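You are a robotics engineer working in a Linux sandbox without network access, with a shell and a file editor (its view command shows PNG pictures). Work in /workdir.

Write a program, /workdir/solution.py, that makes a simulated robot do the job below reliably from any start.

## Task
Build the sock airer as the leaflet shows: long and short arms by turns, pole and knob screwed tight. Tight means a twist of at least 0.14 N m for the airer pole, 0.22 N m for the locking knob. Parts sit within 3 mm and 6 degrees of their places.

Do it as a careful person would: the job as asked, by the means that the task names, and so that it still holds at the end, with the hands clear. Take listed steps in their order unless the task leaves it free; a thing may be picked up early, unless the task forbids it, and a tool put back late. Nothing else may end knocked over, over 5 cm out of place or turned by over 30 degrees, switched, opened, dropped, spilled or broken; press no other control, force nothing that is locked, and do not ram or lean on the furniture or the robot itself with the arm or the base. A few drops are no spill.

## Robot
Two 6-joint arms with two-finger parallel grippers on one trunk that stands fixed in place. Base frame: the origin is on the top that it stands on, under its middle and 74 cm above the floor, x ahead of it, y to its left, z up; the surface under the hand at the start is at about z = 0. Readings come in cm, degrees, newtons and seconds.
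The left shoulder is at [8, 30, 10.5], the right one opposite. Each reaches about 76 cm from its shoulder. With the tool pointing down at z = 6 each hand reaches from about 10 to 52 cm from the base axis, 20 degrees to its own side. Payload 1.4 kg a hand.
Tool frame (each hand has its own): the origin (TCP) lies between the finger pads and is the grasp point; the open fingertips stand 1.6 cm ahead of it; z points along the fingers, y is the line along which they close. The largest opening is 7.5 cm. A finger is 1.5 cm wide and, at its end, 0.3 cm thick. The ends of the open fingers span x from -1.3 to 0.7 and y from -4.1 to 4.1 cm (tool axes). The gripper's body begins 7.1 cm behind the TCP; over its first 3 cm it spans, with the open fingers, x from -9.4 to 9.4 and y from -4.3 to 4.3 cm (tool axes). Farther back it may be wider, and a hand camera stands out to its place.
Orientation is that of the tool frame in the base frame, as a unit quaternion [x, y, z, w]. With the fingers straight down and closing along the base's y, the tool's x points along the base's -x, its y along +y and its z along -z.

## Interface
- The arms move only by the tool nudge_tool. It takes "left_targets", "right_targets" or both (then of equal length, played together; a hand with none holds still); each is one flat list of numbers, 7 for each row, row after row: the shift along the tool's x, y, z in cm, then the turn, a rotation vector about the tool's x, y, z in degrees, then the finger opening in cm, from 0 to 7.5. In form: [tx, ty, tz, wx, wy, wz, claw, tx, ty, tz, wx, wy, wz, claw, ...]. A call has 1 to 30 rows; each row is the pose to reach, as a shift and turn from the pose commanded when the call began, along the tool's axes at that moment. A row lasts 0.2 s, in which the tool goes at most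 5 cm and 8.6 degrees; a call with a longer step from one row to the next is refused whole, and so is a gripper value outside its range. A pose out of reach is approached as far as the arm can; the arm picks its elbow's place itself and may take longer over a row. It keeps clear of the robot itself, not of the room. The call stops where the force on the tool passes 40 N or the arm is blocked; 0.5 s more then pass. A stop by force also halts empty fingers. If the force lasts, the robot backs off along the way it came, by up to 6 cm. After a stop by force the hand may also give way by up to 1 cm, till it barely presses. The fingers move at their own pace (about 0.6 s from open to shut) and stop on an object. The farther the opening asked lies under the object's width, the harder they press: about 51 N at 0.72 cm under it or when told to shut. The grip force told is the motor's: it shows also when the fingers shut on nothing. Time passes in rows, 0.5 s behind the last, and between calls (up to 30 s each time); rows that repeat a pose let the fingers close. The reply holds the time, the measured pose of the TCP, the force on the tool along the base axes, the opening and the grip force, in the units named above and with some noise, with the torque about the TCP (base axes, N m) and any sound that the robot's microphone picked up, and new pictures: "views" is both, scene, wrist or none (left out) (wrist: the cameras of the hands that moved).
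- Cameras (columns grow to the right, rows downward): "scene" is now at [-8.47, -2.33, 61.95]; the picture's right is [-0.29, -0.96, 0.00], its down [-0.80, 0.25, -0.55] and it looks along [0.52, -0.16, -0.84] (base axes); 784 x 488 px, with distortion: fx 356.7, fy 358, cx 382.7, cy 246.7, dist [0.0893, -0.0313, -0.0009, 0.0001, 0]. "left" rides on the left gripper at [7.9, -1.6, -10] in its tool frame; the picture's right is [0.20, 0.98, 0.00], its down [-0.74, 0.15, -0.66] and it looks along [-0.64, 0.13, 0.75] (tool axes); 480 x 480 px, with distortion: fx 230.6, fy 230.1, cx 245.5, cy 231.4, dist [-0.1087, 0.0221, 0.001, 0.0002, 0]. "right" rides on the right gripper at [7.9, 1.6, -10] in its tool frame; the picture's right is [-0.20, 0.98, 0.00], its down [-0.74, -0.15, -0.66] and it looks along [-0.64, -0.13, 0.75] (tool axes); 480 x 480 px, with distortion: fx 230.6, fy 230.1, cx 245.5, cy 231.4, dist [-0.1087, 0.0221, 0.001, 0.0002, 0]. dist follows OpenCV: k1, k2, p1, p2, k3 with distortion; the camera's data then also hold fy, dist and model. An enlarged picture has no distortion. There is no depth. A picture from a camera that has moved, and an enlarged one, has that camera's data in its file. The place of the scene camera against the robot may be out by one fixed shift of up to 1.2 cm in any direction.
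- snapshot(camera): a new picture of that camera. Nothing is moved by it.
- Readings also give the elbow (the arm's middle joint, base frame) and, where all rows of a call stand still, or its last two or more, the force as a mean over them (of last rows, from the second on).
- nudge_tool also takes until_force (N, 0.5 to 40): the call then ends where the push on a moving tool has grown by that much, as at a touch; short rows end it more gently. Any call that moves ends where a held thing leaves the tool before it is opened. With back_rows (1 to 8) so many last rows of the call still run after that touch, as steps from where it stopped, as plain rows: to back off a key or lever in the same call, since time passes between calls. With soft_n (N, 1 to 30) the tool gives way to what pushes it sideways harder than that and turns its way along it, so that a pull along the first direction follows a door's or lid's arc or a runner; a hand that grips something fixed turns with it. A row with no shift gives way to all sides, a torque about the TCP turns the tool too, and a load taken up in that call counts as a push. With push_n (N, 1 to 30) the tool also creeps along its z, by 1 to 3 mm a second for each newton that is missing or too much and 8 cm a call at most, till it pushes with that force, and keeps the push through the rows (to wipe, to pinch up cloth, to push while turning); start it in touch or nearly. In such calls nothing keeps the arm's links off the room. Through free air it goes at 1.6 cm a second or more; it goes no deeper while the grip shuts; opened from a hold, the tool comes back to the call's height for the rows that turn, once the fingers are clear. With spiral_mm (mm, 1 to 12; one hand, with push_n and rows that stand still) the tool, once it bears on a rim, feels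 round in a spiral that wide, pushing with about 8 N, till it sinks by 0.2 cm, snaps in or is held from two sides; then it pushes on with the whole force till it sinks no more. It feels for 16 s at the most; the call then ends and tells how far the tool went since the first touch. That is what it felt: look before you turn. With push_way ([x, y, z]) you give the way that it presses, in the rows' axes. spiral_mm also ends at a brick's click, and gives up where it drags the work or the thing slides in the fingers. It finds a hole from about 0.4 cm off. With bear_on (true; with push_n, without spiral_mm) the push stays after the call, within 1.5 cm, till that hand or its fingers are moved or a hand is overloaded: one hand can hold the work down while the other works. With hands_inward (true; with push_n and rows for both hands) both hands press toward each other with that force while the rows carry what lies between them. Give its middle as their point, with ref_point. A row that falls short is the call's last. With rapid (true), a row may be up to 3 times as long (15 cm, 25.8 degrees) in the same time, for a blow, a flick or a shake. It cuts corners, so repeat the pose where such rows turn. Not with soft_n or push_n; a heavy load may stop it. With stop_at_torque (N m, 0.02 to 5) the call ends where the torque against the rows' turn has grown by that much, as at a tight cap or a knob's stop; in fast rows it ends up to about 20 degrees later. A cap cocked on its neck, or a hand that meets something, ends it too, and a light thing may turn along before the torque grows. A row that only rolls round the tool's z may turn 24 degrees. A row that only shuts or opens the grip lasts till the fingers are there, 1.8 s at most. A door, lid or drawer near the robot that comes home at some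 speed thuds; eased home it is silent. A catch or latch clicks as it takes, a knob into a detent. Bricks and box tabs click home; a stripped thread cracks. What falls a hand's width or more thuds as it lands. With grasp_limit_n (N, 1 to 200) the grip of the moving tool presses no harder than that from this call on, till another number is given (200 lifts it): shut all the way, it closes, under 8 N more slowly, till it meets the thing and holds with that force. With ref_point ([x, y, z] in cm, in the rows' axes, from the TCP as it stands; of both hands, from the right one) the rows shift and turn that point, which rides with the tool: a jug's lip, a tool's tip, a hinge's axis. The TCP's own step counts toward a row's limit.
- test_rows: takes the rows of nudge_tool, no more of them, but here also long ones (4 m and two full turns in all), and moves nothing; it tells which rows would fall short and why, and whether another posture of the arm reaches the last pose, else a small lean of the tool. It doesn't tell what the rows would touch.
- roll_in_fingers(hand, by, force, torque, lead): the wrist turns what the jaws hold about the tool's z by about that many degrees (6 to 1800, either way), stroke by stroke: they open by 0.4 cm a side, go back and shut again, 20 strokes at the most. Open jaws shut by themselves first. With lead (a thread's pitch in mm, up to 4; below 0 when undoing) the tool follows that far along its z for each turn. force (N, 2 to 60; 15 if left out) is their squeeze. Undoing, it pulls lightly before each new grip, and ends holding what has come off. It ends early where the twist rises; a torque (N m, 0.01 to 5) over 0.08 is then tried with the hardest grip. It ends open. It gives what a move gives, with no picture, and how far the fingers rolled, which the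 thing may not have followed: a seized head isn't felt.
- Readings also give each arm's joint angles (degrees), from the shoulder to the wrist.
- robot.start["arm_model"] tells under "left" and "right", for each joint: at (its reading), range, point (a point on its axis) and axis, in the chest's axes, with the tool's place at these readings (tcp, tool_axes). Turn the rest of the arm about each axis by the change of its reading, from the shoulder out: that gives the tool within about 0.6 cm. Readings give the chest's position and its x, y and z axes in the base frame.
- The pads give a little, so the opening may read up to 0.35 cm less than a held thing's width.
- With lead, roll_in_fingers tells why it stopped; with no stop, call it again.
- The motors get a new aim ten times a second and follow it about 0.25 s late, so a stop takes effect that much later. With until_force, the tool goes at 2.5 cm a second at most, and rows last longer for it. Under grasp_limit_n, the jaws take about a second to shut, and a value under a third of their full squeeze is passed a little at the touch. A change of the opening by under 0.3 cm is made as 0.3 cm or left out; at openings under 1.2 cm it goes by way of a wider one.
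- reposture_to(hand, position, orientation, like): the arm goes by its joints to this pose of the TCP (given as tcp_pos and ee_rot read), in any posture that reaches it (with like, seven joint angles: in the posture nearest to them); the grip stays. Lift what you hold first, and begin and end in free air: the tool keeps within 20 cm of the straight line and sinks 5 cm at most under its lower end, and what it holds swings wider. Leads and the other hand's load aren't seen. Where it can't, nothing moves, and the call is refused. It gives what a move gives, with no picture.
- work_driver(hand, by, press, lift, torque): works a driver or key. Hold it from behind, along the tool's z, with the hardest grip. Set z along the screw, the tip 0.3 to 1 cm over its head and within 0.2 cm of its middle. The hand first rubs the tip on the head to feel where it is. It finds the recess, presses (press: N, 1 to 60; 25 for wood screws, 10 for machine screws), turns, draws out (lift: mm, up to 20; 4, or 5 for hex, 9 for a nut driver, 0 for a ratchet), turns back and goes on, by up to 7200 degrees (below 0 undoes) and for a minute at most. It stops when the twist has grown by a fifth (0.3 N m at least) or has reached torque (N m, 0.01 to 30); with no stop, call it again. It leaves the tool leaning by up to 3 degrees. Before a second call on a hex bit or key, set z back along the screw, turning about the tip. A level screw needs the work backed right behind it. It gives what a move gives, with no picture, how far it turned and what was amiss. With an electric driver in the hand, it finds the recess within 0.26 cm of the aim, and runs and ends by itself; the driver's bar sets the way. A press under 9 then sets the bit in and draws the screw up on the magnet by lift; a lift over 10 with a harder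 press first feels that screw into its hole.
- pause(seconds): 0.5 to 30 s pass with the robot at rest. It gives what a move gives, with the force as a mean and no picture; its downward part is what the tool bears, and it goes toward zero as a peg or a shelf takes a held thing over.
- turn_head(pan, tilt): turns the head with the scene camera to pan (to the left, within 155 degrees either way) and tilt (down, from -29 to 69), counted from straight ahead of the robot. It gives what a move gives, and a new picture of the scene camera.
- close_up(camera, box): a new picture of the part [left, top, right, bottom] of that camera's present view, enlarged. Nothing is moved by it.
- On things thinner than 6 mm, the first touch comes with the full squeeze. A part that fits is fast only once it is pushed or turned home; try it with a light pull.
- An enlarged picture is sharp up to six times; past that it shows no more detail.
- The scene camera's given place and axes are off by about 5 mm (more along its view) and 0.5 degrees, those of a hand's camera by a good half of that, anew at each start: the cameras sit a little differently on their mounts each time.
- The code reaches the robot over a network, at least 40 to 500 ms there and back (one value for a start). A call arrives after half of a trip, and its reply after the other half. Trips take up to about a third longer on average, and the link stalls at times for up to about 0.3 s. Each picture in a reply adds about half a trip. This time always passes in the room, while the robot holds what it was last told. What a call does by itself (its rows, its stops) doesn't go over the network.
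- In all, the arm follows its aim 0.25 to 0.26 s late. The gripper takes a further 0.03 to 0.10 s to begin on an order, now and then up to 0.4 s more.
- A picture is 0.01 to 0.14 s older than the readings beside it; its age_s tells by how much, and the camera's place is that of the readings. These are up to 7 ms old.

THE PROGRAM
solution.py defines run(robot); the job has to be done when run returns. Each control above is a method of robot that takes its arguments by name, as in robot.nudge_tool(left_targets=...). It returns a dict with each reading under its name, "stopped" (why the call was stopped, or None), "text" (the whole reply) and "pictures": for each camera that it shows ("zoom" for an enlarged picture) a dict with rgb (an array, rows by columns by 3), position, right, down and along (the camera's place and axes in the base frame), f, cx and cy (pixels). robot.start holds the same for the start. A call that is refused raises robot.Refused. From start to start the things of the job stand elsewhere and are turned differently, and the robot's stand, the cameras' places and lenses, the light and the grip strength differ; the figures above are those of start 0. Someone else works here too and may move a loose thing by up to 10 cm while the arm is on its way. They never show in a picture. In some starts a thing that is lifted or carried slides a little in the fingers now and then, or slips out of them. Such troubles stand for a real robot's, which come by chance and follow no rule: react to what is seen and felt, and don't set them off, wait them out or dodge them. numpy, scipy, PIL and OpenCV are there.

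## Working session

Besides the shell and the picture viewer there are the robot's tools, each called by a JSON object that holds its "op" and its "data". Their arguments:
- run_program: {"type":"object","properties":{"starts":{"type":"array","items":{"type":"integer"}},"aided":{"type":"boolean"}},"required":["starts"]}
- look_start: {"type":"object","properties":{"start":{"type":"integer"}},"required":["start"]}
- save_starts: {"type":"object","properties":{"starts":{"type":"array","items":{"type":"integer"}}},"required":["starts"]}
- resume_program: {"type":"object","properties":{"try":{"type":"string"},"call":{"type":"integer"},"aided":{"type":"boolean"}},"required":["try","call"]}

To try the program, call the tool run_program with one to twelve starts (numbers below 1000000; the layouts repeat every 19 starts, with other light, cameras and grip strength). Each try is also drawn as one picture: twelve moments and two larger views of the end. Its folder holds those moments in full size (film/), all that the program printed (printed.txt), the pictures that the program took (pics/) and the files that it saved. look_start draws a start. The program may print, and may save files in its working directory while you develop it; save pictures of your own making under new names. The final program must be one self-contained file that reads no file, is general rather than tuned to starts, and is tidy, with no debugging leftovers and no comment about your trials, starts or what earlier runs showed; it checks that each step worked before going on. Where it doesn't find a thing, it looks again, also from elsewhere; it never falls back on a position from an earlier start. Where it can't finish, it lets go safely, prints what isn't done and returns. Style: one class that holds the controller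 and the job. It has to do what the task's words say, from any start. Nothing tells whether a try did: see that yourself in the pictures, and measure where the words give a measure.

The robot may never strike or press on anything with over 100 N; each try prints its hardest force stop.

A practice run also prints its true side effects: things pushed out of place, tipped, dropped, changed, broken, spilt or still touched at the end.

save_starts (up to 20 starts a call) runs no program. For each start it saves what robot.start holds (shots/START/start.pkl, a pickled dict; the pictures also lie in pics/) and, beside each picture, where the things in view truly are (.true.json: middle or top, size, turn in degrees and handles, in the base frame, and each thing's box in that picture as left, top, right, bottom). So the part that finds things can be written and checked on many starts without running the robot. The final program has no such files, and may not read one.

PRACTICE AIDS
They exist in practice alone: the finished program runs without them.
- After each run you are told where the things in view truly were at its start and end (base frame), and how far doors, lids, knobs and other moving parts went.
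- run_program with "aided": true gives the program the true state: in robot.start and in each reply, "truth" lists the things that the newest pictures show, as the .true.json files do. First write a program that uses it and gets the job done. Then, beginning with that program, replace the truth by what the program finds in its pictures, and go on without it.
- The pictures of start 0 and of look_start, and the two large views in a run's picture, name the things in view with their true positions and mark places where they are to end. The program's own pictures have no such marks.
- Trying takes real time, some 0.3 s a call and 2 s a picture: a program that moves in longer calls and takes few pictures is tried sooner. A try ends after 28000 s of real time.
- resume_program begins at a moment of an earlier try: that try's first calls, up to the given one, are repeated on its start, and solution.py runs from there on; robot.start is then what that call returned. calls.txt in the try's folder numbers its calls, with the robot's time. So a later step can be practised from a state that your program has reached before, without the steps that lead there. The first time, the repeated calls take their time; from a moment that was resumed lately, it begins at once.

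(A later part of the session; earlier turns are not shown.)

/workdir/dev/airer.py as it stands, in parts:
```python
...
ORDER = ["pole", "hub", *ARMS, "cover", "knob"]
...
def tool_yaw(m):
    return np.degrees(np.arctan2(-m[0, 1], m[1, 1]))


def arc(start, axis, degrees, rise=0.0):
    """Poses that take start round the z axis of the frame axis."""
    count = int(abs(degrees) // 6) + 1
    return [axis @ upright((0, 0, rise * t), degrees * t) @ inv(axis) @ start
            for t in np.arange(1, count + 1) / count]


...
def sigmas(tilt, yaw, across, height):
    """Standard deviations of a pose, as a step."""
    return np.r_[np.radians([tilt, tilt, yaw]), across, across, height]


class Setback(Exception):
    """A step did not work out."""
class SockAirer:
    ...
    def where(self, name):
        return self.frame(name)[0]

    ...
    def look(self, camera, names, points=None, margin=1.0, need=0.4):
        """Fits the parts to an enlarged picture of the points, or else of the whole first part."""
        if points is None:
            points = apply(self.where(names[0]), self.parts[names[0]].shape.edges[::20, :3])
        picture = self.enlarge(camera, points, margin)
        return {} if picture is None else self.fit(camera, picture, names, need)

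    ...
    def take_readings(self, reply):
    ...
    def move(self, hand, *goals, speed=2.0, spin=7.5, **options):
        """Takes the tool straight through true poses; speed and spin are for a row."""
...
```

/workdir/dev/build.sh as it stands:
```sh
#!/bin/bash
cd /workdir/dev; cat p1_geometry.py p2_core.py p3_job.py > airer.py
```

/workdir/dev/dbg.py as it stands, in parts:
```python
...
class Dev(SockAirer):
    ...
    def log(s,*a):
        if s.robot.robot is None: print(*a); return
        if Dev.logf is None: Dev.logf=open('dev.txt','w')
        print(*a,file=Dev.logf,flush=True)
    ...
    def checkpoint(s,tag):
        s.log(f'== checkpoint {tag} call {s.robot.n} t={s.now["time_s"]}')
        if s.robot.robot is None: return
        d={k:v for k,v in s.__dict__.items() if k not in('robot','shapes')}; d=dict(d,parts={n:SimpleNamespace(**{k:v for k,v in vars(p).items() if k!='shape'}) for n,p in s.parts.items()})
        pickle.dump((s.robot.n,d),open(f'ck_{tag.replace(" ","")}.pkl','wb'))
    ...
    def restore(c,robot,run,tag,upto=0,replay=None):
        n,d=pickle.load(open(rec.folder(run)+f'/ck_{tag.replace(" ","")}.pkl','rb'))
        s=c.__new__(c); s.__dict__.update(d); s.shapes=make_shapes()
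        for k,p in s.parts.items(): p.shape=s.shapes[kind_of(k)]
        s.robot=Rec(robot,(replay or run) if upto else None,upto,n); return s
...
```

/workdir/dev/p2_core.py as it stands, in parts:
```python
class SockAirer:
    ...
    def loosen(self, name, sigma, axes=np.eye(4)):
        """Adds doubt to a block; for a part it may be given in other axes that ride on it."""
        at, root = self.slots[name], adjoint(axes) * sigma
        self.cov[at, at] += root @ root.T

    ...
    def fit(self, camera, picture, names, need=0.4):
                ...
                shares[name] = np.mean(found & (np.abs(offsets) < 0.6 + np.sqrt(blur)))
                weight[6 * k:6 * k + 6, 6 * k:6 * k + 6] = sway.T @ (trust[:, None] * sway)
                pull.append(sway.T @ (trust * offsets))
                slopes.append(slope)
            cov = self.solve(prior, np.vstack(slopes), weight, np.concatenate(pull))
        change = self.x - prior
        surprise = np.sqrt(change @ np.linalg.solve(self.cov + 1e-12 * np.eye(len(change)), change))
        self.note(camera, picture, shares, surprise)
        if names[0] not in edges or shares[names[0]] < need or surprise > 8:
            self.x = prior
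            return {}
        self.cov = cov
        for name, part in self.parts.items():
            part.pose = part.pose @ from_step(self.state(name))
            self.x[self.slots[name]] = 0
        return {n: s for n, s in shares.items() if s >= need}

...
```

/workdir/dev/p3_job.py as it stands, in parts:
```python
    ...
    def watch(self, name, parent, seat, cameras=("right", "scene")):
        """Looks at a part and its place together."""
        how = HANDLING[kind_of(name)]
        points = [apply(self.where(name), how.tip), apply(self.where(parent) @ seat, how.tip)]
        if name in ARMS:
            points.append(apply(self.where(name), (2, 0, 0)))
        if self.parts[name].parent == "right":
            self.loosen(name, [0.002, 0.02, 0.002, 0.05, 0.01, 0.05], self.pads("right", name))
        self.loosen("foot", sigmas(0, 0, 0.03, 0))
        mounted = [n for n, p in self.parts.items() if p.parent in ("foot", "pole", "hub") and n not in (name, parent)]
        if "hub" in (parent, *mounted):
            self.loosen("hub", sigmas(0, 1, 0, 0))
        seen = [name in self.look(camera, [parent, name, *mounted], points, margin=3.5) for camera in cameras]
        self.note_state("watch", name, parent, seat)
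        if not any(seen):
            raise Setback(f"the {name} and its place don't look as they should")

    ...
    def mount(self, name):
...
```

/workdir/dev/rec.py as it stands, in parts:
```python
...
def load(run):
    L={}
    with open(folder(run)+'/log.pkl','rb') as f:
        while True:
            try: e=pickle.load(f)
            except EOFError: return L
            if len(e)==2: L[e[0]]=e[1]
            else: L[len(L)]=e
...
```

View /workdir/pics/m.png

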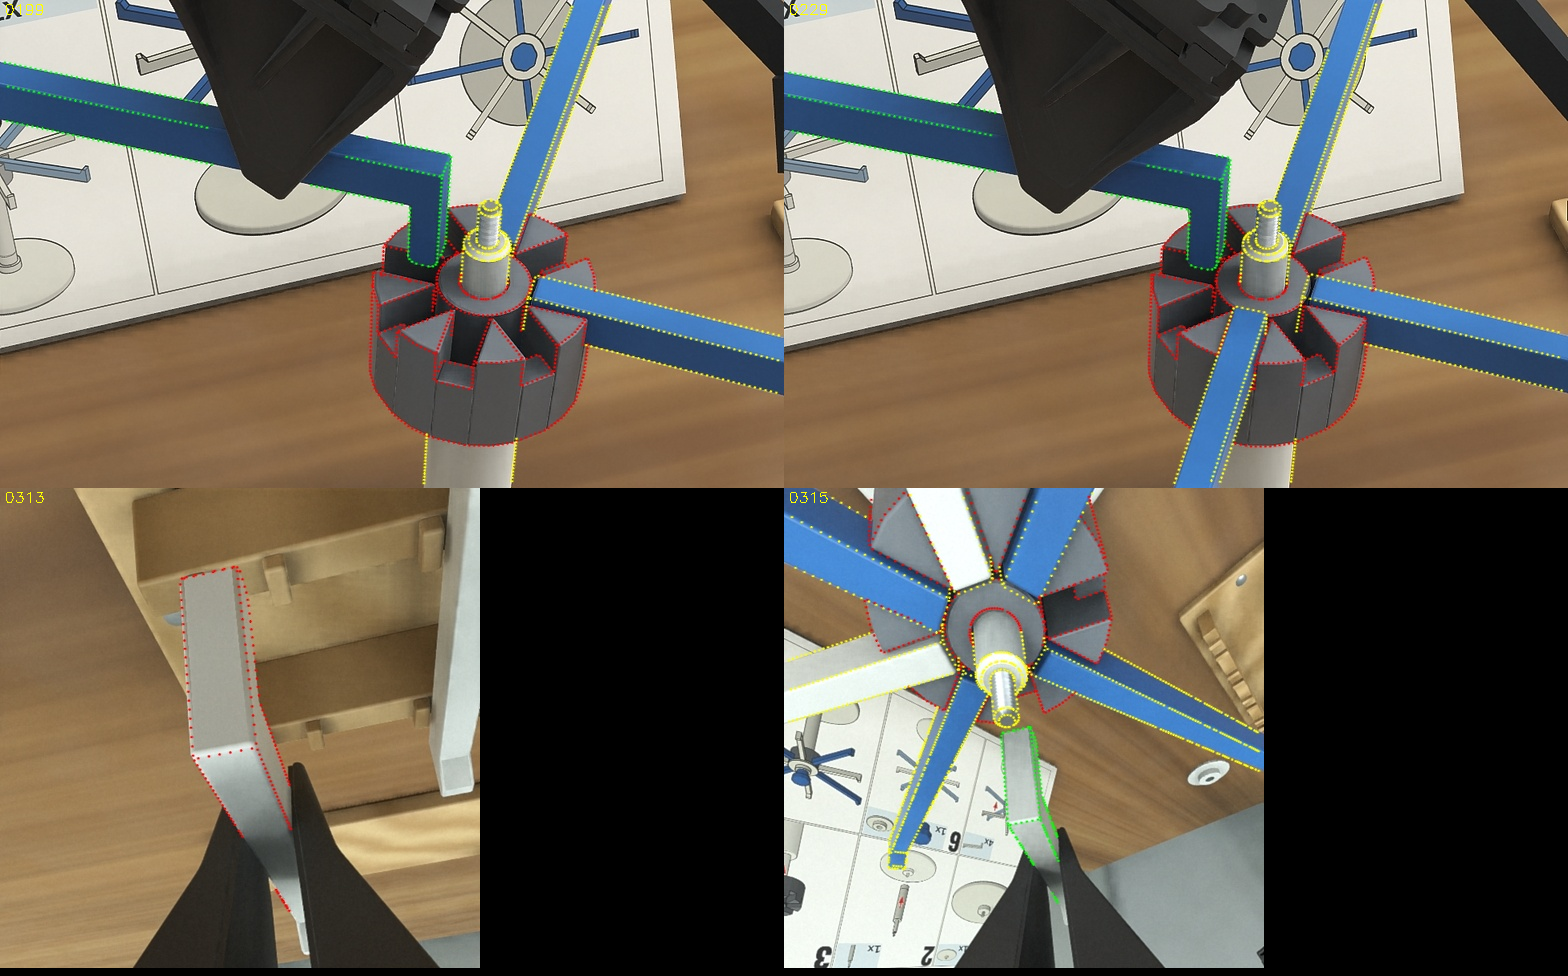

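```bash
cd /workdir; python3 - <<'E'
p='dev/p3_job.py'; s=open(p).read()
s=s.replace('''        if "hub" in (parent, *mounted):
            self.loosen("hub", sigmas(0, 1, 0, 0))
''','''        for loose in {parent, *mounted} - {"foot", "pole"}:
            self.loosen(loose, sigmas(0.5, 1.0 * bool(self.parts[loose].shape.period), 0.02, 0.01))
''')
open(p,'w').write(s)
p='dev/p2_core.py'; s=open(p).read()
s=s.replace("or surprise > 8:","or surprise > 7 + len(edges):")
open(p,'w').write(s)
E
dev/build.sh
cat > solution.py <<'E'
import sys; sys.path.insert(0,'/workdir/dev')
from dbg import *
def run(robot):
    s=Dev.restore(robot,16,'short 3')
    try:
        for n in ORDER[8:]: s.mount(n)
    except Setback as e: print(e)
    s.checkpoint('end')
E
```

```text
(no output)
```

{"op": "resume_program", "data": {"try": "016_start2", "call": 305}}

```text
start 2: the program ran to its end; ended at 611 s after 86 calls; force stops 0; side effects: airer cover is still touched; picture: runs/017_start2/film.png
truly, at the start (base frame, cm): airer hub middle [44.3, 13.8, 1.6], turned -62.0 degrees; long airer arm middle [29.4, 17.6, 3.0], turned 0.0 degrees; long airer arm middle [29.4, 13.2, 3.0], turned 0.0 degrees; long airer arm middle [29.4, 8.8, 3.0], turned 0.0 degrees; long airer arm middle [29.4, 4.4, 3.0], turned 0.0 degrees; short airer arm middle [27.6, -40.4, 3.0], turned 0.0 degrees; short airer arm middle [27.6, -44.8, 3.0], turned 0.0 degrees; short airer arm middle [27.6, -49.2, 3.0], turned 0.0 degrees; short airer arm middle [27.6, -53.6, 3.0], turned 0.0 degrees; hub cover middle [39.7, 27.4, 0.7], turned -124.0 degrees; airer pole middle [47.5, -55.5, 10.4], turned -90.0 degrees; locking knob middle [50.9, -43.9, 2.6], turned 172.0 degrees; airer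 foot middle [33.0, -18.0, 2.3], turned -90.0 degrees
truly, at the end (base frame, cm): airer hub middle [32.9, -18.0, 18.0], turned -76.0 degrees; long airer arm middle [30.9, -9.9, 18.4], turned 104.0 degrees; long airer arm middle [41.1, -16.0, 18.4], turned 14.0 degrees; long airer arm middle [24.8, -20.1, 18.4], turned -166.0 degrees; long airer arm middle [35.0, -26.2, 18.4], turned -76.0 degrees; short airer arm middle [36.3, -12.3, 18.5], turned 59.0 degrees; short airer arm middle [27.2, -14.6, 18.5], turned 149.0 degrees; short airer arm middle [38.7, -21.5, 18.5], turned -31.0 degrees; short airer arm middle [29.5, -23.8, 18.5], turned -121.0 degrees; hub cover middle [32.8, -18.1, 22.2], turned -126.0 degrees; airer pole middle [32.9, -18.0, 12.8], turned -15.0 degrees; locking knob middle [50.9, -43.9, 2.6], turned 172.0 degrees; airer foot middle [32.9, -18.0, 2.3], turned -90.0 degrees; leaflet middle [62.3, -13.0, 13.3], turned -89.0 degrees
the cover and its place don't look as they should
```

```bash
cd /workdir; grep -v creep runs/017_start2/dev.txt | sed -E 's/ (long|short)[0-9]:[0-9.]+//g' | cut -c1-140 | head -120
```

```text
== checkpoint short 3 call 305 t=478.9
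[307] fit right x3.0 sur 2.4
[309] fit right x2.6 sur 1.6
[313] at short 3 pads [ 0.05 -0.15  0.  ] tilt 30.2 roll 0.1 sd 0.07 F[1.0, 0.2, 1.8] Tz 0.0 o2.61 g0.0 
[314] shut short 3 pads [-0.04 -0.1  -0.06] tilt 30.1 roll 0.3 sd 0.07 F[0.5, 0.3, 0.2] Tz 0.02 o0.84 g40.0 
[316] fit right x2.9 sur 2.3
[316] held short 3 pads [ 0.14  0.02 -0.14] tilt 30.9 roll 0.1 sd 0.04 F[-0.3, -0.1, -2.1] Tz 0.01 o0.84 g30.7 
[318] fit right x1.5 hub:0.83 pole:0.69 sur 7.5
[318] watch short 3 off [ 0.09 -0.15  4.07] [ 0.1  0.6 -4.3] sd 0.03 F[1.1, 0.2, 1.4] Tz 0.05 o0.84 g31.0 
[320] fit right x1.6 hub:0.86 pole:0.68 sur 4.2
[321] fit scene x6.0 hub:0.88 pole:0.77 sur 6.8
[321] watch short 3 off [0.03 0.2  3.37] [ 0.5 -0.6 -0.4] sd 0.01 F[3.2, 1.3, 4.0] Tz -0.06 o0.84 g31.2 
[326] lowered short 3 off [ 0.   -0.01  2.16] [-0.  -0.   0.2] sd 0.04 F[4.0, 2.0, 2.7] Tz -0.01 o0.84 g30.9 
[327] fit right x1.7 hub:0.85 pole:0.73 sur 3.1
[328] fit scene x6.0 hub:0.86 pole:0.76 sur 4.2
[328] watch short 3 off [-0.04 -0.02  2.19] [-0.1 -0.   0.1] sd 0.01 F[4.0, 2.0, 2.7] Tz -0.01 o0.84 g30.9 
[329] pushed short 3 off [ 0.01 -0.06 -0.02] [ 0.  -0.1 -0. ] sd 0.04 F[3.0, 0.7, 5.0] Tz -0.05 o0.84 g31.0 
[330] fit right x1.9 hub:0.82 pole:0.73 sur 4.6
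[331] fit scene x6.0 hub:0.85 pole:0.79 sur 5.0
[331] watch short 3 off [ 0.01 -0.03  0.03] [-0.3 -0.5  0.2] sd 0.01 F[3.0, 0.7, 5.0] Tz -0.05 o0.84 g31.0 
== checkpoint short 4 call 335 t=522.7
[337] fit right x3.0 sur 1.7
[339] fit right x2.6 sur 2.1
[340] at short 4 pads [ 0.   -0.01 -0.09] tilt 30.0 roll 0.5 sd 0.06 F[-0.9, -0.6, 2.0] Tz -0.01 o2.64 g0.0 
[341] shut short 4 pads [-0.04 -0.01 -0.13] tilt 29.7 roll 0.5 sd 0.06 F[-2.4, 2.0, -0.2] Tz -0.01 o0.81 g39.5 
[343] fit right x2.9 sur 1.4
[343] held short 4 pads [ 0.04  0.01 -0.18] tilt 30.6 roll 0.0 sd 0.04 F[-0.5, 0.1, -2.1] Tz 0.01 o0.81 g31.4 
[345] fit right x1.5 hub:0.77 pole:0.65 sur 8.1
[345] watch short 4 off [0.09 0.11 4.32] [-0.2  1.1 -3.3] sd 0.03 F[-1.7, -1.4, -1.3] Tz 0.02 o0.81 g31.2 
[347] fit right x1.6 hub:0.84 pole:0.70 sur 5.0
[348] fit scene x6.0 hub:0.81 pole:0.72 sur 5.8
[348] watch short 4 off [-0.11  0.1   3.25] [ 0.2 -0.3 -0.3] sd 0.01 F[3.9, 2.1, 1.8] Tz -0.05 o0.81 g31.1 
[351] lowered short 4 off [-0.05 -0.03  2.24] [ 0.2 -0.   0.2] sd 0.03 F[4.2, 3.0, 4.7] Tz -0.06 o0.81 g31.6 
[352] fit right x1.7 hub:0.81 pole:0.70 sur 3.3
[353] fit scene x6.1 hub:0.85 pole:0.71 sur 4.1
[353] watch short 4 off [-0.02 -0.01  2.26] [ 0.2 -0.   0.1] sd 0.01 F[4.2, 3.0, 4.7] Tz -0.06 o0.81 g31.6 
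[354] pushed short 4 off [ 0.03  0.05 -0.02] [ 0.  -0.2  0.1] sd 0.04 F[1.4, 0.5, 4.0] Tz -0.03 o0.81 g31.8 
[355] fit right x1.9 hub:0.80 pole:0.71 sur 4.8
[356] fit scene x6.0 hub:0.83 pole:0.72 sur 5.8
[356] watch short 4 off [ 0.01 -0.03  0.03] [-0.2 -0.6  0.3] sd 0.02 F[1.4, 0.5, 4.0] Tz -0.03 o0.81 g31.8 
== checkpoint cover call 360 t=561.3
[363] fit left x4.2 cover:0.86 sur 1.0
[365] fit left x3.3 cover:0.89 sur 0.8
[366] at cover pads [-0.07  0.1   0.06] tilt 30.4 roll 0.5 sd 0.20 F[-1.8, 0.3, 1.3] Tz -0.01 o5.51 g0.0 
[367] shut cover pads [0.14 0.03 0.15] tilt 30.6 roll 0.6 sd 0.20 F[-0.9, 0.8, 1.9] Tz -0.01 o2.9 g37.9 
[369] fit left x3.6 cover:0.83 sur 2.4
[369] held cover pads [ 0.06 -0.    0.14] tilt 30.8 roll 0.2 sd 0.09 F[1.0, 0.7, -1.6] Tz -0.05 o2.9 g38.0 
[371] fit left x3.7 cover:0.82 sur 0.2
[371] held cover pads [ 0.06 -0.    0.14] tilt 30.8 roll 0.2 sd 0.09 F[-4.4, 2.3, -0.8] Tz 0.06 o2.9 g37.9 
[372] down cover at [40.12 -0.22  0.28] sd 0.47 F[-0.5, 0.5, 5.8] Tz 0.0 o2.9 g37.9 
[375] fit left x3.8 cover:0.88 sur 2.2
[379] fit right x4.0 cover:0.89 sur 1.7
[381] fit right x3.3 cover:0.85 sur 3.8
[383] at cover pads [ 0.07 -0.08 -0.01] tilt 35.0 roll -0.4 sd 0.05 F[-4.3, -3.9, 0.3] Tz 0.01 o5.54 g0.1 
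[384] shut cover pads [-0.01  0.   -0.04] tilt 35.1 roll -0.2 sd 0.05 F[1.8, 2.6, 1.7] Tz 0.04 o2.87 g36.0 
[386] fit right x3.6 cover:0.78 sur 1.2
[386] held cover pads [ 0.02  0.02 -0.05] tilt 35.0 roll -0.3 sd 0.03 F[-0.5, -0.4, -2.9] Tz 0.01 o2.87 g36.0 
[388] fit right x2.7 pole:0.66 cover:0.73 hub:0.79 sur 6.4
[388] watch cover off [ 0.17 -0.02  3.62] [-0.1 -0.2 -0.1] sd 0.03 F[2.4, 3.1, 3.2] Tz -0.07 o2.87 g36.0 
[390] fit right x3.3 pole:0.00 sur 1.5
[391] fit scene x6.0 pole:0.00 sur 0.7
[391] watch cover off [-0.17 -0.15  1.9 ] [-0.4  0.5  0.1] sd 0.07 F[2.9, 2.5, 3.6] Tz 0.04 o2.87 g36.3 
== checkpoint end call 391 t=609.7
```

```bash
cd /workdir; python3 - <<'E'
p='dev/p3_job.py'; s=open(p).read()
s=s.replace('''        seen = [name in self.look(camera, [parent, name, *mounted], points, margin=3.5) for camera in cameras]
''','''        seen = [len(self.look(camera, [name, parent, *mounted], points, margin=3.5)) > 1 for camera in cameras]
''')
open(p,'w').write(s)
E
dev/build.sh
cat > solution.py <<'E'
import sys; sys.path.insert(0,'/workdir/dev')
from dbg import *
def run(robot):
    s=Dev.restore(robot,17,'cover',upto=388)
    try:
        for n in ORDER[10:]: s.mount(n)
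    except Setback as e: print(e)
    s.checkpoint('end')
E
```

```text
(no output)
```

{"op": "resume_program", "data": {"try": "017_start2", "call": 388}}

```text
start 2: the program ran to its end; ended at 1052 s after 248 calls; force stops 0; side effects: none; picture: runs/018_start2/film.png
truly, at the start (base frame, cm): airer hub middle [44.3, 13.8, 1.6], turned -62.0 degrees; long airer arm middle [29.4, 17.6, 3.0], turned 0.0 degrees; long airer arm middle [29.4, 13.2, 3.0], turned 0.0 degrees; long airer arm middle [29.4, 8.8, 3.0], turned 0.0 degrees; long airer arm middle [29.4, 4.4, 3.0], turned 0.0 degrees; short airer arm middle [27.6, -40.4, 3.0], turned 0.0 degrees; short airer arm middle [27.6, -44.8, 3.0], turned 0.0 degrees; short airer arm middle [27.6, -49.2, 3.0], turned 0.0 degrees; short airer arm middle [27.6, -53.6, 3.0], turned 0.0 degrees; hub cover middle [39.7, 27.4, 0.7], turned -124.0 degrees; airer pole middle [47.5, -55.5, 10.4], turned -90.0 degrees; locking knob middle [50.9, -43.9, 2.6], turned 172.0 degrees; airer foot middle [33.0, -18.0, 2.3], turned -90.0 degrees
truly, at the end (base frame, cm): airer hub middle [32.9, -18.0, 18.0], turned -70.0 degrees; long airer arm middle [30.1, -10.1, 18.6], turned 110.0 degrees; long airer arm middle [40.8, -15.2, 18.6], turned 19.0 degrees; long airer arm middle [25.0, -20.7, 18.6], turned -161.0 degrees; long airer arm middle [35.7, -25.9, 18.6], turned -71.0 degrees; short airer arm middle [35.8, -12.0, 18.6], turned 64.0 degrees; short airer arm middle [26.9, -15.1, 18.6], turned 154.0 degrees; short airer arm middle [38.9, -20.9, 18.6], turned -26.0 degrees; short airer arm middle [30.0, -23.9, 18.6], turned -116.0 degrees; hub cover middle [32.9, -18.0, 20.4], turned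 -112.0 degrees; airer pole middle [32.9, -18.0, 12.8], turned -13.0 degrees; locking knob middle [32.9, -18.0, 22.6], turned -173.0 degrees; airer foot middle [32.9, -18.0, 2.3], turned -90.0 degrees; leaflet middle [62.3, -13.0, 13.3], turned -89.0 degrees
```

```bash
cd /workdir; grep -v creep runs/018_start2/dev.txt | sed -E 's/ (long|short)[0-9]:[0-9.]+//g' | cut -c1-140 | tail -n +16 | head -120
```

```text
[386] fit right x3.6 cover:0.78 sur 1.2
[386] held cover pads [ 0.02  0.02 -0.05] tilt 35.0 roll -0.3 sd 0.03 F[-0.5, -0.4, -2.9] Tz 0.01 o2.87 g36.0 
[388] fit right x2.7 cover:0.73 pole:0.67 hub:0.78 sur 6.4
[388] watch cover off [ 0.17 -0.02  3.62] [-0.1 -0.2 -0.1] sd 0.03 F[2.4, 3.1, 3.2] Tz -0.07 o2.87 g36.0 
[390] fit right x3.3 cover:0.62 hub:0.75 sur 6.2
[391] fit scene x6.1 cover:0.83 hub:0.81 sur 10.2
[391] watch cover off [ 0.31 -0.01  1.91] [-0.6  1.   0.1] sd 0.02 F[1.4, 1.1, 2.8] Tz 0.02 o2.9 g36.4 
[394] lowered cover off [ 0.03 -0.04  0.67] [-0.1  0.1  0. ] sd 0.04 F[2.4, 1.9, 4.1] Tz -0.04 o2.9 g35.7 
[395] fit right x3.8 cover:0.75 pole:0.54 hub:0.86 sur 4.3
[396] fit scene x6.0 cover:0.83 hub:0.91 sur 5.5
[396] watch cover off [0.01 0.03 0.67] [-0.1  0.1  0.1] sd 0.03 F[2.4, 1.9, 4.1] Tz -0.04 o2.9 g35.7 
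[397] pushed cover off [0.01 0.05 0.12] [ 0.2 -0.5  0.1] sd 0.04 F[1.3, 1.7, 5.6] Tz -0.04 o2.9 g36.2 
[398] fit right x4.0 cover:0.79 pole:0.72 hub:0.79 sur 3.4
[399] fit scene x6.0 cover:0.85 hub:0.76 sur 5.1
[399] watch cover off [0.02 0.02 0.17] [ 0.2 -0.5  0.2] sd 0.03 F[1.3, 1.7, 5.6] Tz -0.04 o2.9 g36.2 
[400] pushed cover off [ 0.07 -0.05  0.09] [ 0.5 -0.4 -0.1] sd 0.03 F[-2.4, 1.9, 9.4] Tz -0.02 o2.9 g36.1 
[401] fit right x4.0 cover:0.81 pole:0.64 hub:0.77 sur 4.5
[402] fit scene x6.0 cover:0.85 pole:1.00 hub:0.92 sur 7.1
[402] watch cover off [0.04 0.01 0.13] [ 0.3 -0.2 -0.1] sd 0.03 F[-2.4, 1.9, 9.4] Tz -0.02 o2.9 g36.1 
[403] pushed cover off [0.02 0.07 0.04] [ 0.3 -0.2  0.2] sd 0.04 F[-3.6, -1.2, 14.3] Tz 0.0 o2.9 g36.4 
[404] fit right x4.1 cover:0.79 pole:0.75 hub:0.74 sur 5.2
[405] fit scene x6.1 cover:0.86 pole:1.00 hub:0.83 sur 5.5
[405] watch cover off [0.05 0.02 0.11] [0.2 0.1 0.1] sd 0.02 F[-3.6, -1.2, 14.3] Tz 0.0 o2.9 g36.4 
[406] pushed cover off [ 0.08  0.07 -0.07] [ 0.3 -0.3  0.2] sd 0.02 F[-4.8, -1.6, 14.7] Tz 0.09 o2.87 g36.0 
[407] fit right x4.1 cover:0.75 pole:0.36 hub:0.71 sur 5.9
[408] fit scene x6.0 cover:0.90 pole:0.96 hub:0.82 sur 9.7
[408] watch cover off [ 0.05  0.02 -0.03] [0.2 0.3 0.1] sd 0.02 F[-4.8, -1.6, 14.7] Tz 0.09 o2.87 g36.0 
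== checkpoint knob call 410 t=634.2
[413] fit right x5.2 knob:1.00 sur 3.9
[415] fit right x4.2 knob:0.95 sur 4.5
[416] at knob pads [ 0.03  0.04 -0.03] tilt 39.8 roll 0.1 sd 0.05 F[-6.0, 0.8, -0.3] Tz 0.03 o5.97 g0.1 
[417] shut knob pads [0.17 0.05 0.04] tilt 40.3 roll 0.0 sd 0.05 F[1.4, 0.2, 1.7] Tz 0.05 o3.31 g32.9 
[419] fit right x4.9 knob:0.98 sur 0.9
[419] held knob pads [0.2  0.01 0.05] tilt 40.4 roll 0.1 sd 0.03 F[1.0, -0.8, -2.7] Tz 0.03 o3.31 g33.5 
[421] fit right x2.9 knob:0.95 pole:0.52 hub:0.73 cover:0.87 sur 9.3
[421] watch knob off [ 0.11 -0.24  2.39] [-0.4  0.6 -0.8] sd 0.03 F[3.0, 1.5, 2.7] Tz -0.04 o3.31 g33.2 
[423] fit right x3.1 knob:0.97 pole:0.61 hub:0.64 cover:0.89 sur 4.8
[424] fit scene x6.0 knob:1.00 pole:0.78 hub:0.87 cover:0.84 sur 8.4
[424] watch knob off [-0.    0.28  1.87] [ 0.5 -0.2 -0. ] sd 0.01 F[2.9, 1.6, 2.5] Tz -0.06 o3.31 g33.9 
[428] lowered knob off [-0.01  0.    0.69] [-0.1 -0.1 -0.1] sd 0.04 F[2.8, 0.5, 0.4] Tz 0.0 o3.31 g33.5 
[429] fit right x3.5 knob:0.95 hub:0.62 cover:0.83 sur 3.0
[430] fit scene x6.1 knob:1.00 pole:0.91 hub:0.84 cover:0.84 sur 5.1
[430] watch knob off [-0.02 -0.01  0.72] [-0.   0.2 -0.2] sd 0.01 F[2.8, 0.5, 0.4] Tz 0.0 o3.31 g33.5 
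[431] stroke 79 knob at [ 0.   -0.   18.25] sd 0.05 F[-3.4, -2.6, -2.8] Tz 0.03 o3.31 g33.9 
[433] fit right x3.5 knob:0.95 pole:0.93 hub:0.66 cover:0.82 sur 2.9
[434] fit scene x6.1 knob:0.72 pole:0.12 hub:0.79 cover:0.66 sur 5.2
[434] watch knob off [ 0.01 -0.    0.69] [ -0.    0.  -74.3] sd 0.01 F[-2.0, -2.4, -4.2] Tz 0.09 o4.61 g0.0 
[437] stroke 79 knob at [ 0.01 -0.   18.22] sd 0.01 F[-2.5, -2.6, -0.3] Tz 0.06 o3.28 g16.2 
[441] stroke 79 knob at [ 0.01 -0.   18.2 ] sd 0.01 F[-1.0, -2.8, -1.6] Tz 0.09 o3.28 g16.8 
[445] stroke 79 knob at [ 0.01 -0.   18.18] sd 0.01 F[-1.9, -3.4, -0.2] Tz 0.11 o3.28 g15.8 
[449] stroke 79 knob at [ 0.01 -0.   18.16] sd 0.01 F[-2.1, -2.5, -0.3] Tz 0.12 o3.25 g16.7 
[453] stroke 79 knob at [ 0.01 -0.   18.14] sd 0.01 F[-1.7, -4.1, 0.6] Tz 0.08 o3.31 g17.4 
[457] stroke 79 knob at [ 0.01 -0.   18.11] sd 0.01 F[-1.3, -3.1, 0.8] Tz 0.11 o3.25 g16.6 
[461] stroke 79 knob at [ 0.01 -0.   18.09] sd 0.01 F[-2.0, -3.4, -0.6] Tz 0.1 o3.28 g15.7 
[465] stroke 79 knob at [ 0.01 -0.   18.07] sd 0.01 F[1.4, 0.6, 3.0] Tz 0.04 o3.28 g17.4 
[467] fit right x3.7 knob:0.97 hub:0.69 cover:0.82 sur 2.3
[468] fit scene x6.0 knob:0.71 hub:0.76 cover:0.67 sur 3.8
[468] watch knob off [ 0.01 -0.01  0.52] [ 0.   0.1 11.4] sd 0.01 F[-1.2, -2.0, -1.1] Tz 0.02 o4.58 g0.0 
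[471] stroke 79 knob at [ 0.01 -0.01 18.05] sd 0.01 F[-3.4, -4.4, 1.0] Tz 0.13 o3.25 g16.6 
[475] stroke 79 knob at [ 0.01 -0.01 18.03] sd 0.01 F[-1.2, -2.3, 0.1] Tz 0.11 o3.31 g17.2 
[479] stroke 79 knob at [ 0.01 -0.01 18.01] sd 0.01 F[1.9, -1.3, 0.5] Tz 0.12 o3.25 g16.5 
[483] stroke 79 knob at [ 0.01 -0.01 17.99] sd 0.01 F[-0.6, -1.9, 0.4] Tz 0.08 o3.28 g17.3 
[487] stroke 79 knob at [ 0.01 -0.01 17.96] sd 0.01 F[1.4, -0.8, 0.0] Tz 0.09 o3.28 g16.9 
[491] stroke 79 knob at [ 0.01 -0.01 17.94] sd 0.01 F[-2.3, -2.8, -0.4] Tz 0.08 o3.25 g16.9 
[495] stroke 79 knob at [ 0.01 -0.01 17.92] sd 0.01 F[-1.1, -3.0, 0.0] Tz 0.04 o3.31 g16.6 
[499] stroke 79 knob at [ 0.01 -0.01 17.9 ] sd 0.01 F[-1.8, -1.9, -0.1] Tz 0.08 o3.25 g16.6 
[501] fit right x3.8 knob:0.99 hub:0.71 cover:0.91 sur 2.2
[502] fit scene x6.0 knob:0.69 pole:0.58 hub:0.79 cover:0.72 sur 4.3
[502] watch knob off [ 0.01 -0.    0.34] [ 0.1  0.1 95.9] sd 0.01 F[-2.0, -2.6, -3.7] Tz 0.05 o4.55 g0.1 
[505] stroke 79 knob at [ 0.01 -0.   17.88] sd 0.01 F[-1.1, -3.1, 0.7] Tz 0.07 o3.28 g16.8 
[509] stroke 79 knob at [ 0.01 -0.   17.85] sd 0.01 F[-0.9, -2.1, -2.7] Tz 0.12 o3.28 g16.4 
[513] stroke 79 knob at [ 0.01 -0.   17.83] sd 0.01 F[-2.9, -4.2, -2.2] Tz 0.04 o3.28 g16.0 
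[517] stroke 79 knob at [ 0.01 -0.   17.81] sd 0.01 F[-2.5, -3.1, -1.9] Tz 0.09 o3.31 g17.0 
[521] stroke 79 knob at [ 0.01 -0.   17.79] sd 0.01 F[-2.9, -2.8, -0.2] Tz 0.07 o3.25 g17.2 
[525] stroke 79 knob at [ 0.01 -0.   17.77] sd 0.01 F[-1.8, -2.7, 0.2] Tz 0.06 o3.28 g16.0 
[529] stroke 79 knob at [ 0.01 -0.   17.74] sd 0.01 F[-1.4, -3.7, -0.3] Tz 0.08 o3.28 g16.7 
[533] stroke 79 knob at [ 0.01 -0.   17.72] sd 0.01 F[-1.8, -3.5, -0.4] Tz 0.09 o3.28 g16.7 
[535] fit right x3.9 knob:0.94 hub:0.70 cover:0.90 sur 2.9
[536] fit scene x6.0 knob:0.71 pole:0.85 hub:0.79 cover:0.71 sur 4.6
[536] watch knob off [ 0.01 -0.    0.19] [  -0.2    0.  -179.6] sd 0.01 F[-1.3, -3.3, -2.9] Tz 0.06 o4.58 g0.0 
[539] stroke 79 knob at [ 0.01 -0.   17.72] sd 0.01 F[-1.8, -2.3, 1.0] Tz 0.12 o3.28 g17.0 
[543] stroke 79 knob at [ 0.01 -0.   17.7 ] sd 0.01 F[2.5, -2.2, 0.1] Tz 0.19 o3.25 g16.9 
[547] stroke 66 knob at [ 0.01 -0.   17.68] sd 0.01 F[1.3, 1.6, 2.4] Tz -0.11 o3.28 g16.6 stopped in row 11 (right hand): the torque grew by
[549] fit right x3.9 knob:0.93 hub:0.65 cover:0.89 sur 3.5
[550] fit scene x6.0 knob:0.84 hub:0.73 cover:0.70 sur 6.4
[550] watch knob off [ 0.01 -0.    0.16] [ -0.1   0.2 -43.9] sd 0.01 F[-0.4, 0.5, -0.2] Tz -0.06 o4.58 g0.0 
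[553] stroke 5 knob at [ 0.01 -0.   17.71] sd 0.01 F[-3.5, 0.9, -1.0] Tz -0.18 o3.25 g15.6 stopped in row 3 (right hand): the torque grew by
[555] fit right x3.7 knob:0.97 hub:0.71 cover:0.94 sur 4.1
[556] fit scene x6.0 knob:0.00 sur 2.4
[556] watch knob off [ 0.   -0.    0.15] [ -0.1   0.1 -43.8] sd 0.02 F[-0.2, 0.2, -1.9] Tz -0.03 o4.55 g0.2 
[559] stroke 5 knob at [ 0.  -0.  17.7] sd 0.02 F[-4.8, 3.0, -0.7] Tz -0.26 o3.25 g16.7 stopped in row 3 (right hand): the torque grew by th
[561] fit right x3.8 knob:0.93 hub:0.70 cover:0.91 sur 1.7
[562] fit scene x6.0 knob:0.00 sur 2.2
[562] watch knob off [ 0.   -0.    0.15] [ -0.1   0.1 -45. ] sd 0.02 F[-0.9, 0.0, -0.2] Tz -0.03 o4.55 g0.1 
[565] stroke 6 knob at [ 0.  -0.  17.7] sd 0.02 F[-3.9, 2.4, -0.4] Tz -0.27 o3.25 g16.1 stopped in row 3 (right hand): the torque grew by th
[567] fit right x3.8 knob:0.95 hub:0.69 cover:0.93 sur 1.3
[568] fit scene x6.0 knob:0.00 sur 1.8
[568] watch knob off [ 0.   -0.    0.14] [ -0.1   0.1 -45.8] sd 0.02 F[1.4, 1.1, -0.2] Tz -0.03 o4.55 g0.1 
[571] stroke 4 knob at [ 0.  -0.  17.7] sd 0.02 F[-4.4, 0.5, 0.1] Tz -0.16 o3.28 g16.2 stopped in row 3 (right hand): the torque grew by the
[573] fit right x3.8 knob:0.94 hub:0.76 cover:0.92 sur 1.4
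[574] fit scene x6.0 knob:0.00 sur 1.9
[574] watch knob off [ 0.   -0.    0.15] [ -0.1   0.1 -45.3] sd 0.02 F[-1.3, 0.7, -0.7] Tz -0.07 o4.58 g0.0 
[577] stroke 6 knob at [ 0.  -0.  17.7] sd 0.02 F[-5.4, 1.7, -0.3] Tz -0.33 o3.25 g16.8 stopped in row 3 (right hand): the torque grew by th
[579] fit right x3.9 knob:0.95 hub:0.78 cover:0.94 sur 1.7
[580] fit scene x6.0 knob:0.00 sur 2.0
[580] watch knob off [ 0.   -0.    0.14] [ -0.1   0.1 -46.3] sd 0.02 F[1.9, 1.2, 2.6] Tz -0.08 o4.55 g0.0 
[583] stroke 4 knob at [ 0.  -0.  17.7] sd 0.02 F[-0.6, 3.1, 1.1] Tz -0.29 o3.28 g15.6 stopped in row 3 (right hand): the torque grew by the
[585] fit right x3.8 knob:0.92 hub:0.78 cover:0.94 sur 1.5
[586] fit scene x6.0 knob:0.00 sur 1.9
[586] watch knob off [ 0.01 -0.    0.14] [ -0.1   0.1 -46.9] sd 0.02 F[0.1, 0.3, -1.1] Tz -0.05 o4.58 g0.1 
[589] stroke 6 knob at [ 0.01 -0.   17.7 ] sd 0.02 F[-5.8, 1.4, -0.4] Tz -0.35 o3.28 g17.3 stopped in row 3 (right hand): the torque grew by
[591] fit right x3.8 knob:0.95 hub:0.79 cover:0.96 sur 1.8
[592] fit scene x6.0 knob:0.00 sur 2.1
[592] watch knob off [ 0.01 -0.    0.14] [ -0.1   0.1 -47.8] sd 0.02 F[-1.2, 0.3, -0.7] Tz -0.04 o4.58 g0.0 
[595] stroke 4 knob at [ 0.01 -0.   17.7 ] sd 0.02 F[-3.4, 0.7, 0.6] Tz -0.16 o3.28 g16.1 stopped in row 3 (right hand): the torque grew by 
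[597] fit right x3.8 knob:0.94 hub:0.72 cover:0.93 sur 1.4
[598] fit scene x6.0 knob:0.00 sur 1.8
[598] watch knob off [ 0.01 -0.    0.14] [ -0.1   0.1 -48. ] sd 0.02 F[0.1, 0.6, -1.6] Tz -0.05 o4.58 g0.0 
[601] stroke 4 knob at [ 0.01 -0.   17.69] sd 0.02 F[-4.2, 0.6, -0.1] Tz -0.12 o3.28 g17.2 stopped in row 3 (right hand): the torque grew by
[603] fit right x3.8 knob:0.96 hub:0.82 cover:0.91 sur 1.0
```

```bash
cd /workdir; python3 - <<'E'
import sys; sys.path.insert(0,'/workdir/dev')
import rec
L=rec.load(18); print(L[547][2]['stopped']); print([l for l in L[547][2]['text'].split('\n')][:3])
E
tail -5 runs/018_start2/dev.txt | cut -c1-150
cat > solution.py <<'E'
import sys; sys.path.insert(0,'/workdir/dev')
from dbg import *
class D(Dev):
    def set_grip(s,h,o,f=None):
        if s.robot.n==547: raise Setback('x')
        return super().set_grip(h,o,f)
def run(robot):
    s=D.restore(robot,18,'knob',upto=547); h='right'
    try: s.mount('knob')
    except Setback as e: print(e)
    def tq():
        r=s.where(h)[:3,3]-s.where('pole')[:3,3]; return s.now[h+'_wrist_torque'][2]+np.cross(r/100,s.now[h+'_contact_force'])[2]
    Dev.set_grip(s,h,4.5)
    s.move(h,*arc(s.where(h),s.where('pole'),50)); s.set_grip(h,0,35); y0=tool_yaw(s.where(h))
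    for k in range(22):
        s.move(h,*arc(s.where(h),s.where('pole'),-2.5)); a=tq()
        s.take_readings(s.robot.pause(seconds=0.6))
        T={t['name'].split()[-1]:t['yaw'] for t in s.robot.snapshot(camera='scene')['truth'] if 'arm' not in t['name']} if k%2 else ''
        s.log(k,round(tool_yaw(s.where(h))-y0,1),round(a,2),round(tq(),2),s.now[h+'_contact_force'],s.now[h+'_opening'],s.now[h+'_grip_force'],T,[l for l in s.now['text'].split('\n') if 'sound' in l])
    s.set_grip(h,5)
E
```

```text
stopped in row 11 (right hand): the torque grew by the amount asked; the commanded pose is now the measured one
['time_s: 942.6', 'left_tcp_pos: [33.65, 33.5, 19.45]', 'left_ee_rot: [-0.022, 0.98, 0.017, 0.196]']
[631] stroke 3 knob at [ 0.01 -0.   17.68] sd 0.02 F[-3.2, 1.7, 0.3] Tz -0.15 o3.31 g15.8 stopped in row 3 (right hand): the torque grew by the amount
[633] fit right x3.8 knob:0.95 hub:0.78 cover:0.93 long1:0.95 long4:0.99 short1:0.81 sur 2.0
[634] fit scene x6.0 knob:0.00 sur 1.4
[634] watch knob off [ 0.01 -0.    0.12] [ -0.1   0.1 -51.9] sd 0.02 F[-3.2, 1.5, -3.8] Tz -0.06 o4.61 g0.1 
== checkpoint end call 636 t=1051.4
```

{"op": "resume_program", "data": {"try": "018_start2", "call": 547, "aided": true}}

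```text
start 2: the program ran to its end; ended at 1011 s after 59 calls; force stops 0; side effects: none; picture: runs/019_start2/film.png
truly, at the start (base frame, cm): airer hub middle [44.3, 13.8, 1.6], turned -62.0 degrees; long airer arm middle [29.4, 17.6, 3.0], turned 0.0 degrees; long airer arm middle [29.4, 13.2, 3.0], turned 0.0 degrees; long airer arm middle [29.4, 8.8, 3.0], turned 0.0 degrees; long airer arm middle [29.4, 4.4, 3.0], turned 0.0 degrees; short airer arm middle [27.6, -40.4, 3.0], turned 0.0 degrees; short airer arm middle [27.6, -44.8, 3.0], turned 0.0 degrees; short airer arm middle [27.6, -49.2, 3.0], turned 0.0 degrees; short airer arm middle [27.6, -53.6, 3.0], turned 0.0 degrees; hub cover middle [39.7, 27.4, 0.7], turned -124.0 degrees; airer pole middle [47.5, -55.5, 10.4], turned -90.0 degrees; locking knob middle [50.9, -43.9, 2.6], turned 172.0 degrees; airer foot middle [33.0, -18.0, 2.3], turned -90.0 degrees
truly, at the end (base frame, cm): airer hub middle [32.8, -18.0, 18.0], turned -75.0 degrees; long airer arm middle [30.8, -9.8, 18.6], turned 103.0 degrees; long airer arm middle [40.9, -16.0, 18.6], turned 13.0 degrees; long airer arm middle [24.6, -19.9, 18.6], turned -167.0 degrees; long airer arm middle [34.6, -26.1, 18.6], turned -78.0 degrees; short airer arm middle [36.3, -12.3, 18.6], turned 58.0 degrees; short airer arm middle [27.1, -14.5, 18.6], turned 148.0 degrees; short airer arm middle [38.4, -21.4, 18.6], turned -33.0 degrees; short airer arm middle [29.3, -23.6, 18.6], turned -123.0 degrees; hub cover middle [32.8, -17.9, 20.4], turned -124.0 degrees; airer pole middle [32.8, -18.0, 12.8], turned -18.0 degrees; locking knob middle [32.8, -18.0, 22.6], turned 153.0 degrees; airer foot middle [32.8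, -18.0, 2.3], turned -92.0 degrees; leaflet middle [62.3, -13.0, 13.3], turned -89.0 degrees
x
```

```bash
cd /workdir; tail -22 runs/019_start2/dev.txt | cut -c1-190
```

```text
0 -1.6 0.29 0.17 [4.5, -0.9, 2.4] 3.28 32.9  []
1 -3.6 0.29 0.21 [-0.2, 0.2, 0.2] 3.28 33.4 {'hub': -73.0, 'cover': -114.0, 'pole': -16.0, 'knob': -164.0, 'foot': -90.0, 'leaflet': -89.0} []
2 -6.4 0.3 0.26 [3.7, -1.8, 3.4] 3.28 33.5  []
3 -8.7 0.37 0.26 [2.8, -1.2, 4.6] 3.28 33.2 {'hub': -73.0, 'cover': -115.0, 'pole': -16.0, 'knob': -169.0, 'foot': -90.0, 'leaflet': -89.0} []
4 -11.0 0.45 0.27 [3.7, -1.1, 1.6] 3.28 33.4  []
5 -13.5 0.54 0.31 [3.6, -2.1, 4.3] 3.28 33.1 {'hub': -73.0, 'cover': -115.0, 'pole': -16.0, 'knob': -173.0, 'foot': -90.0, 'leaflet': -89.0} []
6 -15.8 0.44 0.29 [3.1, -1.4, 4.3] 3.28 33.7  []
7 -18.4 0.42 0.3 [1.9, -1.7, 2.9] 3.28 33.5 {'hub': -73.0, 'cover': -116.0, 'pole': -16.0, 'knob': -178.0, 'foot': -90.0, 'leaflet': -89.0} []
8 -21.2 0.44 0.22 [2.0, 0.7, 1.6] 3.28 33.2  []
9 -22.9 0.57 0.34 [3.4, -0.5, 2.2] 3.28 33.4 {'hub': -73.0, 'cover': -117.0, 'pole': -16.0, 'knob': 178.0, 'foot': -91.0, 'leaflet': -89.0} []
10 -25.9 0.54 0.34 [-1.4, -2.5, 0.0] 3.28 33.0  []
11 -27.9 0.49 0.35 [1.3, -1.3, -0.2] 3.28 33.1 {'hub': -73.0, 'cover': -118.0, 'pole': -16.0, 'knob': 173.0, 'foot': -91.0, 'leaflet': -89.0} []
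12 -30.3 0.56 0.4 [1.9, -2.0, 2.5] 3.28 33.4  []
13 -32.6 0.56 0.44 [-1.8, -2.0, 0.4] 3.28 33.1 {'hub': -73.0, 'cover': -119.0, 'pole': -16.0, 'knob': 169.0, 'foot': -91.0, 'leaflet': -89.0} []
14 -35.1 0.64 0.41 [-2.3, -3.5, -0.7] 3.28 32.9  []
15 -37.8 0.65 0.47 [-2.3, -2.8, -0.6] 3.28 32.7 {'hub': -73.0, 'cover': -120.0, 'pole': -17.0, 'knob': 164.0, 'foot': -91.0, 'leaflet': -89.0} []
16 -40.3 0.54 0.36 [-0.3, -1.1, -0.5] 3.28 33.1  []
17 -42.6 0.67 0.48 [-1.5, -3.3, 1.0] 3.28 32.7 {'hub': -74.0, 'cover': -121.0, 'pole': -17.0, 'knob': 159.0, 'foot': -92.0, 'leaflet': -89.0} []
18 -45.0 0.59 0.4 [-1.1, -3.4, -0.3] 3.28 33.1  []
19 -47.7 0.62 0.42 [-2.1, -3.3, -0.6] 3.25 31.9 {'hub': -75.0, 'cover': -123.0, 'pole': -18.0, 'knob': 156.0, 'foot': -92.0, 'leaflet': -89.0} []
20 -50.1 0.63 0.41 [0.5, -0.6, 4.5] 3.25 32.2  []
21 -52.1 0.65 0.49 [-1.0, -1.4, 1.7] 3.25 32.4 {'hub': -75.0, 'cover': -124.0, 'pole': -18.0, 'knob': 153.0, 'foot': -92.0, 'leaflet': -89.0} []
```

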